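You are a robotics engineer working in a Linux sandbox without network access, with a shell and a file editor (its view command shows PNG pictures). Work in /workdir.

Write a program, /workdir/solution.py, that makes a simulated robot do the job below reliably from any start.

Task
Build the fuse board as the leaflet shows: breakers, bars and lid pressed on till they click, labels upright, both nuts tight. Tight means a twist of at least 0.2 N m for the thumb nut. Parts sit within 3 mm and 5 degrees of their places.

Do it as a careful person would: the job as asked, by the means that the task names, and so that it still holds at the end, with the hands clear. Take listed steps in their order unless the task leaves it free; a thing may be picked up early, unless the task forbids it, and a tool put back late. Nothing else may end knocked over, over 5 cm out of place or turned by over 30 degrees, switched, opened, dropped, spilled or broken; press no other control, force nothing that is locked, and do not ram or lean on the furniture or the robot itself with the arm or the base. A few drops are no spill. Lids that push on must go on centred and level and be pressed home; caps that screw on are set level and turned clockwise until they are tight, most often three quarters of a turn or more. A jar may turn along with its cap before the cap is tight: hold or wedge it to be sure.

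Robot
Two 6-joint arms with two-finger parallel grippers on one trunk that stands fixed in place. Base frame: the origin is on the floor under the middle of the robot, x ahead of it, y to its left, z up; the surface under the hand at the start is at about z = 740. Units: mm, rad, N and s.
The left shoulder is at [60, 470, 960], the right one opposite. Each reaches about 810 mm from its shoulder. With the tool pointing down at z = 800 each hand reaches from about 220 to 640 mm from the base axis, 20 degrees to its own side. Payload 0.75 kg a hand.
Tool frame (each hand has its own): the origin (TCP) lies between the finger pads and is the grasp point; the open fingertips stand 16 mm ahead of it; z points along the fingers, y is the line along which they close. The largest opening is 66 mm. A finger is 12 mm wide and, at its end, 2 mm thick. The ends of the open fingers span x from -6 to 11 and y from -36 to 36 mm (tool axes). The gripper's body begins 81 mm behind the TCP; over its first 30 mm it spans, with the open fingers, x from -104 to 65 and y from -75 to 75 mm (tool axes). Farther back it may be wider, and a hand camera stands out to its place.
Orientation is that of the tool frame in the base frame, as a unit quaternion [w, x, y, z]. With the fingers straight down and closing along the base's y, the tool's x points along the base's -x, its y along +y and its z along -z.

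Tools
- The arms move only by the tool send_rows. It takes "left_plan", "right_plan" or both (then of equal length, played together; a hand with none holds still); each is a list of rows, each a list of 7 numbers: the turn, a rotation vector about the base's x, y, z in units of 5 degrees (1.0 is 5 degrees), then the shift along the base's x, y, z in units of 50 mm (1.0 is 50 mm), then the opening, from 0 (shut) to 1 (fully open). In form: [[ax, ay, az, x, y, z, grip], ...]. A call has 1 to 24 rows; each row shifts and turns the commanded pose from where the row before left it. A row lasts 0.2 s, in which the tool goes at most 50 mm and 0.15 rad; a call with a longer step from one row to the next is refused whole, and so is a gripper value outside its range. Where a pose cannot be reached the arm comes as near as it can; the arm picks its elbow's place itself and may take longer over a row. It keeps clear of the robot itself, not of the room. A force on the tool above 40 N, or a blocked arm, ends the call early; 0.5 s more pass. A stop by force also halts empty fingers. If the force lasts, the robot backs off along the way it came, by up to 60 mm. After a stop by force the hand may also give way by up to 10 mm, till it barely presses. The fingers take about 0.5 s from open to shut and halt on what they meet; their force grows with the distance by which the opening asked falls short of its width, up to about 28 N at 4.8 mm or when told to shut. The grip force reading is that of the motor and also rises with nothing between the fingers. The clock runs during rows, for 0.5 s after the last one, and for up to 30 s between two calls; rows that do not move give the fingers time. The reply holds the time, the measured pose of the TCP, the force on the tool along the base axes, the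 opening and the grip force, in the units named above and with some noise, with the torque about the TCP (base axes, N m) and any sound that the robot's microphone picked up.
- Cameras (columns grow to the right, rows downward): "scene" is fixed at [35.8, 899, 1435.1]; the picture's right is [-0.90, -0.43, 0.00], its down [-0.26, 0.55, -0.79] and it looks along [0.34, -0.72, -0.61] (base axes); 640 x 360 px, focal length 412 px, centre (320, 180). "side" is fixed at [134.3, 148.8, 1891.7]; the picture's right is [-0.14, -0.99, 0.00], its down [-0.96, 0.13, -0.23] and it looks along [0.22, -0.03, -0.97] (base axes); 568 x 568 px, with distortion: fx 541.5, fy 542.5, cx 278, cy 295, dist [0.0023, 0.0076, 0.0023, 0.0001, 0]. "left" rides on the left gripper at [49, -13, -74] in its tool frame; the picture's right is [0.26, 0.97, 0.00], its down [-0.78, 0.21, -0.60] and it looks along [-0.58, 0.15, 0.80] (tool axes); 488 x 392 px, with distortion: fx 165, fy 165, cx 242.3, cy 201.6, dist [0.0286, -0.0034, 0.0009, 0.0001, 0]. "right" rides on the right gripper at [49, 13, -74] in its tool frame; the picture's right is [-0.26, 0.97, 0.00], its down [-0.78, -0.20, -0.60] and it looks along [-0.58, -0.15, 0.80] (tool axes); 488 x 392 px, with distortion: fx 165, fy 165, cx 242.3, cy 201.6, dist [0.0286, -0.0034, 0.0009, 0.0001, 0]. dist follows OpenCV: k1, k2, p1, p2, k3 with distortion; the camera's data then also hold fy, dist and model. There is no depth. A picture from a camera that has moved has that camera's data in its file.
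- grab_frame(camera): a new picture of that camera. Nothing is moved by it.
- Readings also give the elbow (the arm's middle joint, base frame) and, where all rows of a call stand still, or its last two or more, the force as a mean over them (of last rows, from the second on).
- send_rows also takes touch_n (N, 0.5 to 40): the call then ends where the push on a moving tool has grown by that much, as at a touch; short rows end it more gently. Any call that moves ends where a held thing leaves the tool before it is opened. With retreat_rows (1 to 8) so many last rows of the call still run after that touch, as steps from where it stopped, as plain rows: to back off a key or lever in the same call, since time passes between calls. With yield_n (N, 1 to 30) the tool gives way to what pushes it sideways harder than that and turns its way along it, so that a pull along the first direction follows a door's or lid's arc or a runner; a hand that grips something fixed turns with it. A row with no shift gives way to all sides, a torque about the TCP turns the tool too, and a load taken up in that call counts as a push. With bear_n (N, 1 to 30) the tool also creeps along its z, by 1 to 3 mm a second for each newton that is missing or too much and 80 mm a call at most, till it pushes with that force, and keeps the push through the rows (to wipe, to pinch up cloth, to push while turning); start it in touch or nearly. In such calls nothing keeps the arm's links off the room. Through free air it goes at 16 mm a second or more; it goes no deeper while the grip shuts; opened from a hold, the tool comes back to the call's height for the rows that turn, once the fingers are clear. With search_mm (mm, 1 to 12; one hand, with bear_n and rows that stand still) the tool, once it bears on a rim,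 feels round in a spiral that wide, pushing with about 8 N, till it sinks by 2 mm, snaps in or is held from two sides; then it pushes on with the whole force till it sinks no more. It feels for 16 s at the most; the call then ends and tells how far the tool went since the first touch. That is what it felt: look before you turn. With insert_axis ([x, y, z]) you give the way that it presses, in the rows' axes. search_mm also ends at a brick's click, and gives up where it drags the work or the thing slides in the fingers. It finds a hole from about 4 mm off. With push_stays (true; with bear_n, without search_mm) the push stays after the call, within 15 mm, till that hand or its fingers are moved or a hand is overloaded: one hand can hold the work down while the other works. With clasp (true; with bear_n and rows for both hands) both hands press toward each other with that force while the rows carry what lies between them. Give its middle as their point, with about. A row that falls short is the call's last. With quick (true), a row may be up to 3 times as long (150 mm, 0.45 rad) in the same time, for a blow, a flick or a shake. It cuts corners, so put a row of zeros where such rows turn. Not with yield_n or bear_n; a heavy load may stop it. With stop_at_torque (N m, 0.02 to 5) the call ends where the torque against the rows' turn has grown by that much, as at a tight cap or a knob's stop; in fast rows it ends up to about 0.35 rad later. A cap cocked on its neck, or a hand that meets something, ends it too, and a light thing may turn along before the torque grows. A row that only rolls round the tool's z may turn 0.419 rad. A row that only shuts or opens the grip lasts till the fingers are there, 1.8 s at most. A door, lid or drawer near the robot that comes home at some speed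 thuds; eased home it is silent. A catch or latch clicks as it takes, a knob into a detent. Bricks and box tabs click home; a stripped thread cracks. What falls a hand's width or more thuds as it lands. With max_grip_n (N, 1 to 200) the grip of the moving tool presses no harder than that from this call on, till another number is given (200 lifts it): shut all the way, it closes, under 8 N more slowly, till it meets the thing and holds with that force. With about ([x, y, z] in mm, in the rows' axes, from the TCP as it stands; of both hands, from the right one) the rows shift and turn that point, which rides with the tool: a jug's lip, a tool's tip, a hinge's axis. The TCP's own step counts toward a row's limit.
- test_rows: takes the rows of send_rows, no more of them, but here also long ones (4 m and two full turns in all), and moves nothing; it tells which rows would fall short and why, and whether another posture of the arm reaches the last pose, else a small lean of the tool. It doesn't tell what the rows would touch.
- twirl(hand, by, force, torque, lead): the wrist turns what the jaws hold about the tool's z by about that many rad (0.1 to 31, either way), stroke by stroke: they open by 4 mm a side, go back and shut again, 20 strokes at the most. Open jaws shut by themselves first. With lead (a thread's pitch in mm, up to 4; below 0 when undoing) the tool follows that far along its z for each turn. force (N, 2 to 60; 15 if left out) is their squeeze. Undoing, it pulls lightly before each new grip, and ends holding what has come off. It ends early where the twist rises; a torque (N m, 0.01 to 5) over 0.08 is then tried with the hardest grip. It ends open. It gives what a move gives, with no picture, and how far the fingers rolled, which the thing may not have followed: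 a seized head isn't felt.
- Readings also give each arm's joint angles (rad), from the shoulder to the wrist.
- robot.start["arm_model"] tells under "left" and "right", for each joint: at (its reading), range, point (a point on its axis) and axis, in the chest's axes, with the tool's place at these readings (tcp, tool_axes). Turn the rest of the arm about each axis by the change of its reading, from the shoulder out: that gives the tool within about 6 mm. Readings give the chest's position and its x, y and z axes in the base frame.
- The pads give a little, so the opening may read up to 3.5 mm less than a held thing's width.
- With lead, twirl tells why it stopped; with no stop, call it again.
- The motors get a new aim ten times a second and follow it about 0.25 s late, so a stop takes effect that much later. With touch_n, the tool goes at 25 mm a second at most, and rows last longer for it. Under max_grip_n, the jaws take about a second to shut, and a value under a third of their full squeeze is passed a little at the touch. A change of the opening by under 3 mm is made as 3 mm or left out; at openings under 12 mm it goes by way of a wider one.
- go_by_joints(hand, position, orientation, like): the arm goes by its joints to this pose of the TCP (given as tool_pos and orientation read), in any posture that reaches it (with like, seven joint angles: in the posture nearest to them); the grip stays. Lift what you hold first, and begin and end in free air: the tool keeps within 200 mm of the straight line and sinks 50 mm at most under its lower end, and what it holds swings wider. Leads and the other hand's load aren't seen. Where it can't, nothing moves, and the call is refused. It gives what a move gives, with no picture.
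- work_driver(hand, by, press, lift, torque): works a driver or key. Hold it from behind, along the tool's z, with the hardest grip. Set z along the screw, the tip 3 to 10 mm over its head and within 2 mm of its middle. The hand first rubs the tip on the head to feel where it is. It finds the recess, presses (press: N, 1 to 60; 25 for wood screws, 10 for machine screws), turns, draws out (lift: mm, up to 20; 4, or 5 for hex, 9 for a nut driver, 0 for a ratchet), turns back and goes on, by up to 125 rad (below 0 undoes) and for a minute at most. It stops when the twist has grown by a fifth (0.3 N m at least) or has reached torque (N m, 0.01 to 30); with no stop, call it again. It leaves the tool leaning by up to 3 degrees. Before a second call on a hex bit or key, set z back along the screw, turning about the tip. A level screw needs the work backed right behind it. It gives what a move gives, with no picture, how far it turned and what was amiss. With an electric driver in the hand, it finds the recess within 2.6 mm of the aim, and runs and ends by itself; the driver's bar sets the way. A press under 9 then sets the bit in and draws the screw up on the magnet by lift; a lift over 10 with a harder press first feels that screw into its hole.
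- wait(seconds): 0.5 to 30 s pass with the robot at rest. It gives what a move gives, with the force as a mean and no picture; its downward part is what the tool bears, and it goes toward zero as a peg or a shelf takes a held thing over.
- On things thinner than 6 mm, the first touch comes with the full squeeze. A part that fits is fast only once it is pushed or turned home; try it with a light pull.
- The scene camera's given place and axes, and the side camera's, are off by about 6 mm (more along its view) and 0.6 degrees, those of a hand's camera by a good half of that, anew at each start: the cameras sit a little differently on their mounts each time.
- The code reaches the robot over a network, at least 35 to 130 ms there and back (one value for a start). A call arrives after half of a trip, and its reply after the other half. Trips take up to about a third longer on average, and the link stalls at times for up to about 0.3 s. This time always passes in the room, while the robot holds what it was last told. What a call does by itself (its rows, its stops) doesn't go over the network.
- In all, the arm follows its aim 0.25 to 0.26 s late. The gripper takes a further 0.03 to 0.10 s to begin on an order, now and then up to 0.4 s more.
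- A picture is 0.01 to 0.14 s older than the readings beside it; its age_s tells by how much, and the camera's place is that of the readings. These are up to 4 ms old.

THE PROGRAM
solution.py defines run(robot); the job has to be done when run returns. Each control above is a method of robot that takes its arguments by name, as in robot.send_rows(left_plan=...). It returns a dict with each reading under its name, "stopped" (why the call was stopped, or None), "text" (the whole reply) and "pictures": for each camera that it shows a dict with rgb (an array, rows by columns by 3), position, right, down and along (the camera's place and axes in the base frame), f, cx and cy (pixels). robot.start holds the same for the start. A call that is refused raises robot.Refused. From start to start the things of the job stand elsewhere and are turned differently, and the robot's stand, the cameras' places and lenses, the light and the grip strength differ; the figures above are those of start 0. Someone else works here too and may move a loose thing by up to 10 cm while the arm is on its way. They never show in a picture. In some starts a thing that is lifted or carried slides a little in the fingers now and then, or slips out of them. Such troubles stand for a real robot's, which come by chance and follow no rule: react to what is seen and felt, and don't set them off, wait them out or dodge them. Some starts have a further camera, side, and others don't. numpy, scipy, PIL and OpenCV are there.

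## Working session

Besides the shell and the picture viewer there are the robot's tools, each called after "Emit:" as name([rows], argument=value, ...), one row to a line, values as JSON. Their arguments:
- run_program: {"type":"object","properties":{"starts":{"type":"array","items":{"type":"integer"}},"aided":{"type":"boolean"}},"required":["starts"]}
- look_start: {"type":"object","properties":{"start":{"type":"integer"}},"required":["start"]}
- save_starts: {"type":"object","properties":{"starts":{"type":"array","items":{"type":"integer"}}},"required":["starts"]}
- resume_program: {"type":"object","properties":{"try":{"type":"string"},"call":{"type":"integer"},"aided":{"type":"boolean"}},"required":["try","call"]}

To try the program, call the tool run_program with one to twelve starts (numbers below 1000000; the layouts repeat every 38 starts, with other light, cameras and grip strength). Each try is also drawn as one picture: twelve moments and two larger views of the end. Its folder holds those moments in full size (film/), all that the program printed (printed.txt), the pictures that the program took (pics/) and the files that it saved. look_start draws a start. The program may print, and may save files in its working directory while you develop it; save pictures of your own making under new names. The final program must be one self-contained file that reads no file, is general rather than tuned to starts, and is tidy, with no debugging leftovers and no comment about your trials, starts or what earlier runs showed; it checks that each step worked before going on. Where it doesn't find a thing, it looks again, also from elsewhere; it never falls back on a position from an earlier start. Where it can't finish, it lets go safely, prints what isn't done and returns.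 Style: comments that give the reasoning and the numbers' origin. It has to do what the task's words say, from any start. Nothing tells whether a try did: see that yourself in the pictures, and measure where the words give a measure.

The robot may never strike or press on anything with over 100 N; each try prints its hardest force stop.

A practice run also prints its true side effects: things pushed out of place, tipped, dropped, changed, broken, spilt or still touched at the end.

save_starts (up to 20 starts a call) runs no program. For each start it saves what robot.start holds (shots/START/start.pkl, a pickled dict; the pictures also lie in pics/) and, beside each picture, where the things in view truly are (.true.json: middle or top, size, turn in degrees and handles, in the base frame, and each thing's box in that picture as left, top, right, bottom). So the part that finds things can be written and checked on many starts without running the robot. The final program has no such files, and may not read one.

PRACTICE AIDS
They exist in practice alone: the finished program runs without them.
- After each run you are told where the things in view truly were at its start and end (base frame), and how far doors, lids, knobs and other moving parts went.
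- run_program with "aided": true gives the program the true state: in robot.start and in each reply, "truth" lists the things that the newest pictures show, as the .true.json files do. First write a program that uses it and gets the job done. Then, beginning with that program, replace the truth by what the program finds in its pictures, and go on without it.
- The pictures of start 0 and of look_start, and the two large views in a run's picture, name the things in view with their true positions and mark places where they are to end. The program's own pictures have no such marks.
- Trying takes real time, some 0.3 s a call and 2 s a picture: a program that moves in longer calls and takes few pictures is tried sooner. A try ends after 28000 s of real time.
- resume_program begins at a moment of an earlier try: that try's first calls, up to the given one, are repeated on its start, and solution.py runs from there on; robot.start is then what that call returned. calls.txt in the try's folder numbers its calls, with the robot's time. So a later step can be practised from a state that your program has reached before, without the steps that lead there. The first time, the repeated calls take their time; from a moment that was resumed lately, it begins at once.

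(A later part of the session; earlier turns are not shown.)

```bash
cd /workdir; grep "==" runs/013_start1/out.txt | tr '\n' ';' | sed 's/wall [0-9]* wait [0-9]*//g'; echo; sed -n '/== comb/,$p' runs/013_start1/out.txt | grep -v "take.*False" | grep -v "hold \[" | cut -c1-160 | awk '$1<565 || ($1>590 && $1<612) || ($1>655 && $1<700) || ($1>780 && $1<802) || $1>860'
```

```text
  20 == grommet t 31  pics 8;  59 == grommet t 114  pics 17;  84 == grommet t 150  pics 23; 109 == neutral t 190  pics 29; 170 == earth t 315  pics 42; 204 == main t 382  pics 47; 252 == trip t 472  pics 55; 288 == orange t 539  pics 61; 326 == blue t 612  pics 67; 364 == blue t 688  pics 73; 459 == green t 840  pics 91; 503 == green t 923  pics 98; 526 == blank t 956  pics 102; 549 == comb t 993  pics 106; 549 == sleeve t 993  pics 106; 568 == sleeve t 1029  pics 111; 638 == cover t 1171  pics 123; 684 == nut t 1236  pics 136; 824 == nut t 1547  pics 149; 861 == lid t 1604  pics 155;
 549 == comb t 993 wall 1451 wait 1272 pics 106
 549   make_room
 549 !! comb: no hand can bring the comb to its seat
 549   recover
 549   make_room
 549 !! comb: no hand can bring the comb to its seat
 549   recover
 549   make_room
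 549 !! comb: no hand can bring the comb to its seat
 549   recover
 549   make_room
 549 !! comb: no hand can bring the comb to its seat
 549   recover
 549   make_room
 549 !! comb: no hand can bring the comb to its seat
 549   recover
 549   make_room
 549 !! comb: no hand can bring the comb to its seat
 549   recover
 549 !! SKIPPED comb
 549   recover
 549 == sleeve t 993 wall 1453 wait 1272 pics 106
 549  pick sleeve left cost 9 at [-213.3 -225.7   20.2] tilt 0 w 16 pad [ 0.  0. 30.] lean 23 > 22 to [ -1.3 122.9  21.9] True
 552    look l fixed 0.68 hand [0.5 0.2 0.2] sleeve 38/49 moved [-0.  -0.1  0. ][-0.   0.  -0.1] 
 553     line err [-0.3 -0.5  2.9] 
 554     line err [ 0.7 -0.   0.7] 
 555     holds 14.7 33.2
 557    look l fixed 0.77 hand [ 0.3 -0.9 -0. ] sleeve 40/52 moved [ 0.4 -0.9  0.2][ 0.1 -0.1  0.1]  part [ 1.2 -1.3 75.4][ 0.2 -0.1 -0.1]
 558     line err [-0.4 -0.2 -1.1]  part [-0.5 -0.3 61.9][ 0.2  0.1 -0.1]
 559    look l fixed 0.74 hand [ 0.  -0.1  0.2] sleeve 42/52 moved [ 0.1 -0.1  0.2][ 0.1 -0.1  0.2]  part [-0.5 -0.3 62.1][0.3 0.  0.1]
 560     line err [-0.1 -0.1 -0.5]  part [-0.1 -0.2 57.5][0.3 0.  0.1]
 561     line err [-0.   0.5  0.3]  part [-0.   0.4 43.3][0.3 0.  0.3]
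 562     line err [0.5 0.5 1.8]  part [0.6 0.4 0.8][ 0.4 -0.   0.8]
 592     line err [-0.2 -0.6  1.9] 
 592   make_room
 592  pick lid left cost 0 at [-157.4   29.9   12. ] tilt 0 w 57 pad [ 0.  0. 14.] lean 7 > 8 to [-145.    11.7    0. ] False
 594    look l fixed 0.69 hand [-0.2 -0.4  0.1] lid 29/39 moved [-0.5 -0.7  0.1][-0.2 -0.   0.1] 
 595     line err [-0.3 -0.5  0.8] 
 596     line err [1.3 1.  0.9] 
 597     holds 57.0 33.0
 597   put
 599    look l fixed 0.72 hand [-0.3  0.3  0.2] lid 26/54 moved [-0.3  0.7  1.3][ 0.2 -0.1  0. ] 
 600     line err [0.4 0.5 3. ] 
 603     line err [ 0.2 -0.6 -0.8] 
 603   make_room
 603  pick lid left cost 0 at [-144.6   12.1   12. ] tilt 0 w 57 pad [ 0.  0. 14.] lean 7 > 8 to [-153.9   14.6    0. ] False
 605    look l fixed 0.71 hand [ 0.1 -0.1 -0. ] lid 28/39 moved [-0.2 -0.5  0.3][-0.2 -0.1 -0.2] 
 606     line err [-0.5 -0.6 -0.4] 
 607     line err [ 0.5 -0.6  1.3] 
 608     holds 57.0 33.0
 608   put
 611    look l fixed 0.62 hand [-0.2 -0.7 -0. ] lid 22/44 moved [-0.1 -0.6  0.6][ 0.1 -0.3 -0.2] 
 656     line err [-0.8  0.6  0.2]  part [-0.8  1.5  3.4][-0.1 -0.2 -0.1]
 657     press 5 F [-9.7, 8.8, 6.2] z 81.8  part [-0.5  1.2  2.4][ 0.  -0.2 -0.2]
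 658    look l fixed 0.62 hand [-0.1  0.   0. ] cover 79/102 moved [-0.   0.1  0.3][ 0.  -0.3 -0. ]  part [-0.4  1.3  2.7][ 0.1 -0.6 -0.2]
 661     line err [-0.3  0.4 -0.8] 
 661   inserted False
 662    look l fixed 0.66 hand [ 0.3  0.2 -0.2] cover 154/195 moved [-0.2  0.1  0.7][0.  0.6 0.2] 
 664    look l fixed 0.65 hand [-0.5  0.2 -0.1] cover 243/311 moved [ 0.   0.2 -0. ][-0.1 -0.   0. ] 
 664   lies_in True [-0.2  1.4  3.3][-0.1 -0.2  0.1]
 664  pick cover left cost 9 at [-1.4  2.  55. ] tilt 0 w 8 pad [54.8  0.  43. ] lean 0 > 0 to [-1.2  0.6 29.9] True
 666    look l fixed 0.71 hand [0.6 0.2 0.2] cover 270/323 moved [0.2 0.2 0.1][-0.   0.   0.2] 
 667     line err [ 0.3 -0.6  0.1] 
 668     line err [ 0.4 -0.6  1.5] 
 669     holds 9.6 32.9
 671    look l fixed 0.60 hand [-0.1 -0.1  0.4] cover 109/146 moved [-0.  -0.  -1.5][ 0.  0. -0.]  part [-2.3 -1.  38.4][ 0.2  0.5 -0. ]
 672     line err [-1.2 -0.2 -0.7]  part [-1.2 -0.4 22.3][-0.1 -0.  -0.1]
 673    look l fixed 0.62 hand [-0.1  0.1 -0.1] cover 91/129 moved [-0.1 -0.  -0.1][ 0. -0. -0.]  part [-1.3 -0.4 22.2][-0.1 -0.1 -0.2]
 674     line err [-0.2  1.  -1.2]  part [-0.3  1.2 16.6][ 0.1  0.1 -0.1]
 675     line err [-0.2  1.1 -2.2]  part [-0.3  1.1 13.5][ 0.2  0.3 -0.1]
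 676     line err [-0.9 -0.2  0.6]  part [-0.9  0.2  3.7][ 0.3 -0.1  0.2]
 677     press 5 F [-10.4, 10.2, 2.2] z 82.2  part [-0.7  1.   0.9][ 0.2 -0.   0.2]
 678    look l fixed 0.60 hand [-0.3 -0.2 -0.1] cover 73/112 moved [-0.3 -0.3 -0.3][-0.3  0.1  0.1]  part [-1.   0.7  0.7][-0.1  0.   0.3]
 681     line err [ 0.5 -1.  -0.3] 
 681   inserted False
 682    look l fixed 0.66 hand [ 0.2 -0.1 -0.4] cover 155/199 moved [ 0.1 -0.2  0.4][ 0.  -0.1 -0.2] 
 684    look l fixed 0.64 hand [-0.4 -0.7  0.8] cover 229/280 moved [ 0.  -0.1 -0.2][0.1 0.  0.1] 
 684   lies_in True [-1.   0.6  0.8][0.  0.1 0.2]
 684 == nut t 1236 wall 1772 wait 1544 pics 136
 684  pick nut left cost 9 at [-128.4 -128.     9.3] tilt 1 w 25 pad [ 0.   0.  10.5] lean 15 > 15 to [ -0.9 122.2  69.3] True
 687    look l fixed 0.68 hand [ 0.8  0.4 -0.1] nut 77/92 moved [-0.1 -0.2  0. ][-0.   0.  -0.9] 
 688     line err [-0.3  0.1 -0.1] 
 689     line err [-1.1  1.1 -1.3] 
 690     line err [-1.3  2.  -3.7] 
 691     holds 25.0 33.1
 695    look l fixed 0.65 hand [-0.3 -1.2 -0.9] nut 25/79 moved [-0.5 -1.6 -0.8][1.1 0.1 0.2]  part [-1.5 -2.4 33.7][ 1.  -0.1  0.4]
 696     line err [-0.5 -0.4  1.4]  part [-0.5 -0.6 22. ][ 1.1 -0.4  0.5]
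 697    look l fixed 0.64 hand [-0.  -0.3  0.2] nut 31/82 moved [-0.1 -0.6  0.9][ 1.  -0.2  0.1]  part [-0.5 -1.2 22.9][ 2.1 -0.6  0.6]
 698     line err [-0.5  0.5  0.3]  part [-0.6  0.2 15.9][ 2.2 -0.5  0.6]
 699     line err [ 0.1 -0.6  6.5]  part [ 0.1 -0.6  7.1][-0.4 -0.4  0.2]
 783     twist True 235 deg lean 8 err [-1.5 -0.8 -0.8] M [ 0.3 -2.4 -0.3] 24.6
 789    >> ['stopped in row 6 (left hand): the held thing left the tool; the commanded pose is now the measured one']
 791     line err [ 5.2 -3.8 12.1] 
 791 !! nut: the left arm fell short: stopped in row 6 (left hand): the held thing left the tool; the commanded pose is now the measured one
 791   recover
 791   screw
 792     line err [ 5.  -3.7 12.8] 
 796    look l fixed 0.45 hand [-1.4 -0.4 -0.5] nut 9/108 moved [-0.1 -0.3 -0. ][-0.   0.   0.2] 
 797     line err [ 0.6 -0.2 11.7] 
 800     line err [-0.1 -0.2 -2.2] 
 800 !! nut: the fingers missed the nut
 800   recover
 800   screw
 861     line err [-1.3 -1.  -3.8] 
 861 !! nut: the fingers missed the nut
 861   recover
 861 !! SKIPPED nut
 861   recover
 861 == lid t 1604 wall 2453 wait 2195 pics 155
 861  pick lid left cost 13 at [-143.5    2.1   12.4] tilt 1 w 59 pad [ 0.  0. 14.] lean 11 > 11 to [-1.  -0.1 64.3] True
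 864    look l fixed 0.56 hand [  3.3   1.8 -22.5] lid 13/37 moved [-0.1  0.4  0. ][ 0.  -0.  -0.7] 
 864     take lid True [-143.5   -7.8   12.4] 15/35 gain 4671/6325 [  0.1 -10.3   0.1][-0.1 -0.1 -0. ]
 865     line err [-1.6  0.1  0.4] 
 866     line err [-2.2 -2.3 12.9] 
 867     line err [ 0.3 -4.5 12.2] 
 869     line err [ 0.5 -0.1 -0.4] 
 869 !! lid: the fingers missed the lid
 869   recover
 869  pick lid left cost 13 at [-143.5   -7.8   12.4] tilt 0 w 59 pad [ 0.  0. 14.] lean 11 > 11 to [-1.2  0.1 64.3] True
 872    look l fixed 0.67 hand [13.2 -5.7 21. ] lid 22/37 moved [-1.1  0.2 -0.2][-0.   0.1  0.7] 
 872     take lid True [-144.8    2.3   12.1] 25/35 gain 9192/6159 [-0.2  9.9 -0.2][-0.   0.1  0.1]
 872 !! lid: the lid is not where it was
 872   recover
 872  pick lid left cost 15 at [-144.8    2.3   12.1] tilt 1 w 59 pad [ 0.  0. 14.] lean 17 > 17 to [-1.   0.  64.3] True
 874    look l fixed 0.65 hand [0.8 0.7 0.5] lid 28/42 moved [-0.2 -0.   0. ][-0.1 -0.   0.2] 
 874     take comb True [-252.6   90.3   18.2] 34/56 gain 2542/1439 [ 4.1 57.6  1.6][  0.7   3.5 -18.5]
 874     take sleeve True [-223.2    6.8    8.1] 51/82 gain 485/505 [-1.2 -4.7  0. ][-0.1  0.  -0.2]
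 875     line err [ 0.5 -0.5  0.1] 
 876     line err [0.1 0.2 0.2] 
 877     holds 58.2 32.6
 880    look l fixed 0.67 hand [-0.5 -6.8  1.2] lid 57/70 moved [-0.4 -7.3  1.5][-0.3  1.4 -0.6]  part [-0.  -7.1 35.8][-0.3  1.5 -0.5]
 881     line err [-0.9  1.8 -4. ]  part [-1.   1.9 11.1][ 0.3  0.3 -0.2]
 882    look l fixed 0.61 hand [ 0.3 -0.1 -0.1] lid 57/77 moved [ 0.3 -0.2 -0.3][-0.1  0.1  0. ]  part [-0.7  1.7 10.7][ 0.3  0.4 -0.2]
 883     line err [ 0.2  0.7 -1.1]  part [0.2 0.6 9.1][-0.1  0.   0.2]
 884     line err [-0.   0.3  3.7]  part [0.  0.3 2.8][-0.4 -0.2  0.1]
 885    >> ['heard: snap']
 885     press 12 F [6.9, -5.8, 16.1] z 86.4  part [-0.3  0.9  1.4][-0.4 -0.1 -0. ]
 888     line err [ 0.8  1.1 -2.5] 
 888   inserted True
 889 !! The fuse board is built.
 889 !! end t 1663 wall 2563 wait 2294 pics 160
```

```bash
cd /workdir; wc -l src/*; cat src/10_base.py src/50_motion.py
```

```text
    84 src/10_base.py
   116 src/20_shape.py
   122 src/25_parts.py
   283 src/30_sight.py
   133 src/35_belief.py
   117 src/40_arm.py
   144 src/45_scene.py
   289 src/47_find.py
    61 src/48_room.py
   199 src/50_motion.py
   206 src/60_plan.py
   544 src/70_job.py
  2298 total
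import collections
import contextlib
import functools
import itertools
import re

import cv2
import numpy as np
from scipy.spatial import ConvexHull
from scipy.spatial.transform import Rotation

X, Y, Z = np.eye(3)
DEG = np.pi / 180
norm = np.linalg.norm
dice = np.random.default_rng(0)


# ---------------------------------------------------------------- poses

def rot(vector):
    """Matrix of a rotation vector, or matrices of several."""
    vector = np.asarray(vector, float)
    return cv2.Rodrigues(vector)[0] if vector.ndim == 1 else Rotation.from_rotvec(vector).as_matrix()


def turn_of(R):
    """Rotation vector of a matrix, or of the matrix in a pose."""
    return Rotation.from_matrix(R[..., :3, :3]).as_rotvec()


def pose(R=np.eye(3), p=(0, 0, 0)):
    """A pose as a 4 x 4 matrix. This and the functions below also take stacks of poses."""
    T = np.zeros(np.broadcast_shapes(np.shape(R)[:-2], np.shape(p)[:-1]) + (4, 4))
    T[..., :3, :3], T[..., :3, 3], T[..., 3, 3] = R, p, 1
    return T


def inv(T):
    R = T[..., :3, :3].swapaxes(-1, -2)
    return pose(R, -(R @ T[..., :3, 3:])[..., 0])


def place(T, points):
    """Points carried by a pose."""
    shift = T[:3, 3] if T.ndim == 2 else T[:, None, :3, 3] if np.ndim(points) > 1 else T[:, :3, 3]
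    return points @ T[..., :3, :3].swapaxes(-1, -2) + shift


def nudged(T, step):
    """A pose shifted by step[:3] and turned about its own origin by step[3:], in the outer frame's axes."""
    return pose(rot(step[..., 3:]) @ T[..., :3, :3], T[..., :3, 3] + step[..., :3])


def shifted(T, shift):
    return pose(T[..., :3, :3], T[..., :3, 3] + shift)


def gap(A, B):
    """The step that nudges A into B."""
    return np.r_[B[:3, 3] - A[:3, 3], turn_of(B[:3, :3] @ A[:3, :3].T)]


def unit(v):
    return v / np.maximum(norm(v, axis=-1, keepdims=True), 1e-9)


def dot(a, b):
    return np.einsum('...i,...i', a, b)


def spreads(shift, degrees):
    """Six standard deviations of a pose, from one or three in mm and one or three in degrees."""
    return np.r_[np.broadcast_to(shift, 3), np.broadcast_to(degrees, 3) * DEG]


def climb(score, starts, spread, rounds, keep=12, brood=40, settle=lambda poses: poses):
    """Random search for the poses that score best: the leaders breed in ever smaller steps. Best first."""
    poses, marks = starts, score(starts)
    for k in range(rounds):
        leaders = np.argsort(-marks)[:keep]
        parents = np.repeat(poses[leaders], brood, 0)
        young = settle(nudged(parents, dice.normal(size=(len(parents), 6)) * spread * 0.65 ** k))
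        poses, marks = np.vstack([poses[leaders], young]), np.r_[marks[leaders], score(young)]
    return poses[np.argsort(-marks)]


# ---------------------------------------------------------------- moving an arm

# A joint trails its command by this much (rad) for friction, whichever way it last went.
FRICTION = np.array([2.8, 21, 7, 2.6, 4, 3.9]) * 1e-3
# The joints' stiffness in N m / rad, from how the force reading grows as the command goes beyond a touch.
STIFFNESS = np.array([50, 330, 280, 95, 46, 13])
# The shoulder's range ends just beyond this.
SHOULDER_END = 1.215


class Trouble(Exception):
    """Something went otherwise than planned; the step in hand is looked at afresh."""


class Stop(Trouble):
    """The robot has ended a move for the force or the torque that it felt."""


def eased(path, lengths):
    """Rows along a path whose legs take so many rows each at full speed. The first and last go at half speed."""
    way = np.r_[0, np.cumsum(lengths + 1e-9)]
    steps = np.ones(int(np.ceil(way[-1] + 0.9)))
    steps[[0, -1]] = 0.5
    marks = np.cumsum(steps) / steps.sum() * way[-1]
    return np.stack([np.interp(marks, way, column) for column in path.T], 1)


class Arm:
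    """Drives one hand. The commands lead the wanted joint angles by what sag and friction will take off them."""

    def __init__(self, robot, scene, name):
        self.robot, self.scene, self.name = robot, scene, name
        self.hand, self.tool = scene.hands[name], scene.hands[name].tool
        self.way, self.bias, self.grip, self.clicks = np.zeros(6), np.zeros(6), 1.0, 0
        self.in_step, self.free = False, False
        self.note(robot.start)
        self.aim = self.tool.q + self.sag(self.tool.q)

    def note(self, reply):
        # The tool's pose is read more finely than the joints are.
        rough = read_joints(reply, self.name)
        self.tool.q = np.clip(self.tool.solve(read_pose(reply, self.name)), rough - 0.02, rough + 0.02)
        self.reply, self.hand.opening = reply, reply[self.name + '_opening']
        self.clicks += bool(re.search('heard.*snap', reply['text']))

    def call(self, control, **arguments):
        try:
            self.note(getattr(self.robot, control)(**arguments))
        except self.robot.Refused as refusal:
            raise Trouble(f'{control} was refused: {refusal}')

    def sag(self, q):
        """What the arm's weight takes off each joint, as measured: in mrad, by levers in units of 100 mm."""
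        T, axes, points = self.tool.chain(q)
        lever = lambda joint, point: np.cross(point - points[joint], -Z) @ axes[joint] / 100
        elbow, wrist, tip = points[2], points[3], T[:3, 3]
        return 1e-3 * np.array([0, -31.9 - 11 * lever(1, elbow) + 5.3 * lever(1, wrist), 11.8 - 5.8 * lever(2, wrist),
                                -4 * lever(3, tip), -0.5 - 3.1 * lever(4, tip), 1])

    def sync(self):
        """Rows only add to the command, which is unknown at the start and after a stop; this sets it outright."""
        T = self.tool.chain(self.aim)[0]
        x, y, z, w = Rotation.from_matrix(T[:3, :3]).as_quat()
        self.call('go_by_joints', hand=self.name, position=T[:3, 3].tolist(), orientation=[w, x, y, z],
                  like=np.insert(self.aim, 2, 0).tolist())
        self.in_step = True

    def send(self, aims, grips=None, **options):
        """Plays commanded joint angles, one a row."""
        T = self.tool.chain(np.vstack([self.aim, aims]))[0]
        rows = np.c_[turn_of(T[1:, :3, :3] @ T[:-1, :3, :3].swapaxes(1, 2)) / (5 * DEG),
                     np.diff(T[:, :3, 3], axis=0) / 50, np.broadcast_to(self.grip if grips is None else grips, len(aims))]
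        for first in range(0, len(rows), 24):
            part = rows[first:first + 24]
            self.call('send_rows', **{self.name + '_plan': part.tolist()}, **options)
            self.aim, self.grip = aims[first + len(part) - 1], part[-1, 6]
            if self.reply['stopped'] or 'out of reach' in self.reply['text']:
                self.aim, self.in_step = self.tool.q, False
                why = self.reply['stopped'] or 'out of reach'
                raise (Stop if re.search('force|torque', why) else Trouble)(f'the {self.name} arm fell short: {why}')

    def follow(self, path, speed=42, rest=1, grip=None, force=0, touch=False, **options):
        """Takes the joints along a path of readings, at speed mm a row. Unless the hand may touch something, it
        learns from where they come to rest."""
        start, path = self.tool.q, np.vstack([self.tool.q, path])
        T = self.tool.chain(path)[0]
        turns = norm(turn_of(T[1:, :3, :3] @ T[:-1, :3, :3].swapaxes(1, 2)), axis=1)
        lengths = norm(np.diff(T[:, :3, 3], axis=0), axis=1), 350 * turns, 200 * np.abs(np.diff(path, axis=0)).max(1)
        wanted = eased(path, np.max(lengths, 0) / speed)
        # What the last command had beyond the model is kept in the joints that go on the same way.
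        aims, way, lead = [], self.way, self.aim - start - self.sag(start) - self.bias - FRICTION * self.way
        lead, self.free = np.clip(lead, -0.008, 0.008) * self.free, False
        for q, step in zip(wanted, np.diff(wanted, axis=0, prepend=[start])):
            self.way = np.clip(self.way + step / 0.001, -1, 1)
            lead = lead * np.where(np.abs(step) > 0.0005, 0.8, 1) * (np.abs(self.way + way) > 0.5)
            aims.append(q + self.sag(q) + self.bias + FRICTION * self.way + lead + self.strain(q, force))
        self.send(self.within_limits(np.array(aims + aims[-1:] * rest)), grip, **options)
        self.free = self.in_step and not touch
        if self.free:
            gone = np.minimum(np.abs(self.tool.q - start) / 0.004, 1) * np.abs(self.way)
            self.bias += 0.1 * gone * np.clip(wanted[-1] + lead - self.tool.q, -0.006, 0.006) - 0.01 * self.bias

    def within_limits(self, aims):
        """Halves rows that would go further than a row may: 50 mm and 0.15 rad."""
        aims[:, 1] = np.minimum(aims[:, 1], SHOULDER_END)
        for _ in range(5):
            T = self.tool.chain(np.vstack([self.aim, aims]))[0]
            steps = np.array([gap(a, b) for a, b in zip(T, T[1:])])
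            long = np.flatnonzero((norm(steps[:, :3], axis=1) > 49.5) | (norm(steps[:, 3:], axis=1) > 0.148))
            if not len(long):
                return aims
            aims = np.insert(aims, long, (np.vstack([self.aim, aims])[long] + aims[long]) / 2, 0)
        raise Trouble(f'the {self.name} arm has no smooth way there')

    def straight(self, A, B):
        """Joint readings along the straight way from one true pose to another."""
        step = gap(A, B)
        count = int(max(norm(step[:3]) / 6, norm(step[3:]) / 0.04)) + 1
        return self.tool.joints(nudged(A, np.outer(np.arange(1, count + 1) / count, step)))

    def reaches(self, T):
        return self.tool.margin(self.tool.joints(T)) > -0.12

    def line(self, *stops, speed=20, **options):
        path = np.vstack([self.straight(A, B) for A, B in zip([self.tool.T, *stops], stops)])
        if not self.reaches(stops[-1]) or np.abs(np.diff(path, axis=0)).max(initial=0) > 1:
            raise Trouble(f'the {self.name} arm can not reach there')
        self.follow(path, speed, **options)

    def outline(self):
        """Balls round the open hand and what it holds, in the tool's frame."""
        held = self.hand.held
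        if held is None:
            return balls_at(OPEN), RADII
        skin = place(held.local, held.shape.skin)
        return np.vstack([balls_at(self.hand.opening), skin]), np.r_[RADII, np.zeros(len(skin), int)]

    def above(self, T, room, least, way=Z):
        """The first pose over T, by least mm or more, with room all round; or the last that the arm reaches."""
        heights = np.arange(0, 160, 5)
        poses, (points, radii) = shifted(T, np.outer(heights, way)), self.outline()
        enough = (room.headroom(place(poses, points), radii, 10) > 5) & (heights >= least)
        beyond = self.tool.margin(self.tool.joints(poses[1:])) < -0.06
        return poses[(enough | np.r_[beyond, True]).argmax()]

    def travel(self, T, sky, opening=None):
        """Goes straight up, across by the joints, and straight down to T. The shoulder lifts it over what is high."""
        if not self.reaches(T):
            raise Trouble(f'the {self.name} arm can not reach there')
        if not self.in_step:
            self.line(self.above(self.tool.T, sky, 0))
            self.sync()
        start, (points, radii) = self.tool.T, self.outline()
        ends = np.array([self.above(start, sky, 0), self.above(T, sky, 0)])
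        way, lifts = np.linspace(*self.tool.joints(ends), 25), np.outer(np.arange(0, 0.5, 0.025), np.eye(6)[1])
        poses = self.tool.at(way[:, None] - lifts).reshape(-1, 4, 4)
        needed = lifts[np.minimum(sky.headroom(place(poses, points), radii, 10), 3).reshape(25, -1).argmax(1)]
        needed = (needed - 0.03 * np.abs(np.arange(25) - np.arange(25)[:, None])[..., None]).max(1)
        way[1:-1] -= needed[1:-1]
        self.follow(np.vstack([self.straight(start, ends[0]), way, self.straight(ends[1], T)]),
                    34 if self.hand.held else 44, grip=None if opening is None else opening / OPEN)

    def strain(self, q, force, twist=0):
        """By how much the commands must lead the joints for the pads to push down so hard, and turn clockwise."""
        T, axes, points = self.tool.chain(q)
        pads = place(T, PADS)
        return np.array([axis @ (np.cross(pads - point, -Z * force) / 1000 - Z * twist)
                         for axis, point in zip(axes, points)]) / STIFFNESS

    def press(self, T, force, rows=3, rest=1):
        """Pushes straight down at pose T. A command that merely lay lower would also push sideways, and slide."""
        q, self.free = self.tool.joints(T), False
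        self.way = np.clip((self.tool.joints(shifted(T, -Z * 3)) - q) / 0.001, -1, 1) * (force > 0)
        aim = q + self.sag(q) + self.bias + FRICTION * self.way + self.strain(q, force)
        self.send(self.within_limits(np.vstack([np.linspace(self.aim, aim, rows + 1)[1:]] + [aim] * rest)))

    def twist(self, poses, torque):
        """Turns the hand through poses while it presses down a little. Tells whether it got to the end."""
        try:
            self.follow(self.tool.joints(poses), 48, force=3, touch=True, stop_at_torque=torque)
        except Stop as stop:
            if 'torque' not in str(stop):
                raise
            return False
        self.press(self.tool.T, 0, rows=1, rest=0)
        return True

    @property
    def load(self):
        return norm(self.reply[self.name + '_contact_force'])

    def jaws(self, opening):
        self.send(np.tile(self.aim, (2, 1)), min(opening / OPEN, 1))

    def look(self):
        picture = self.robot.grab_frame(camera=self.name)['pictures'][self.name]
        return self.scene.see(self.hand, picture)
```

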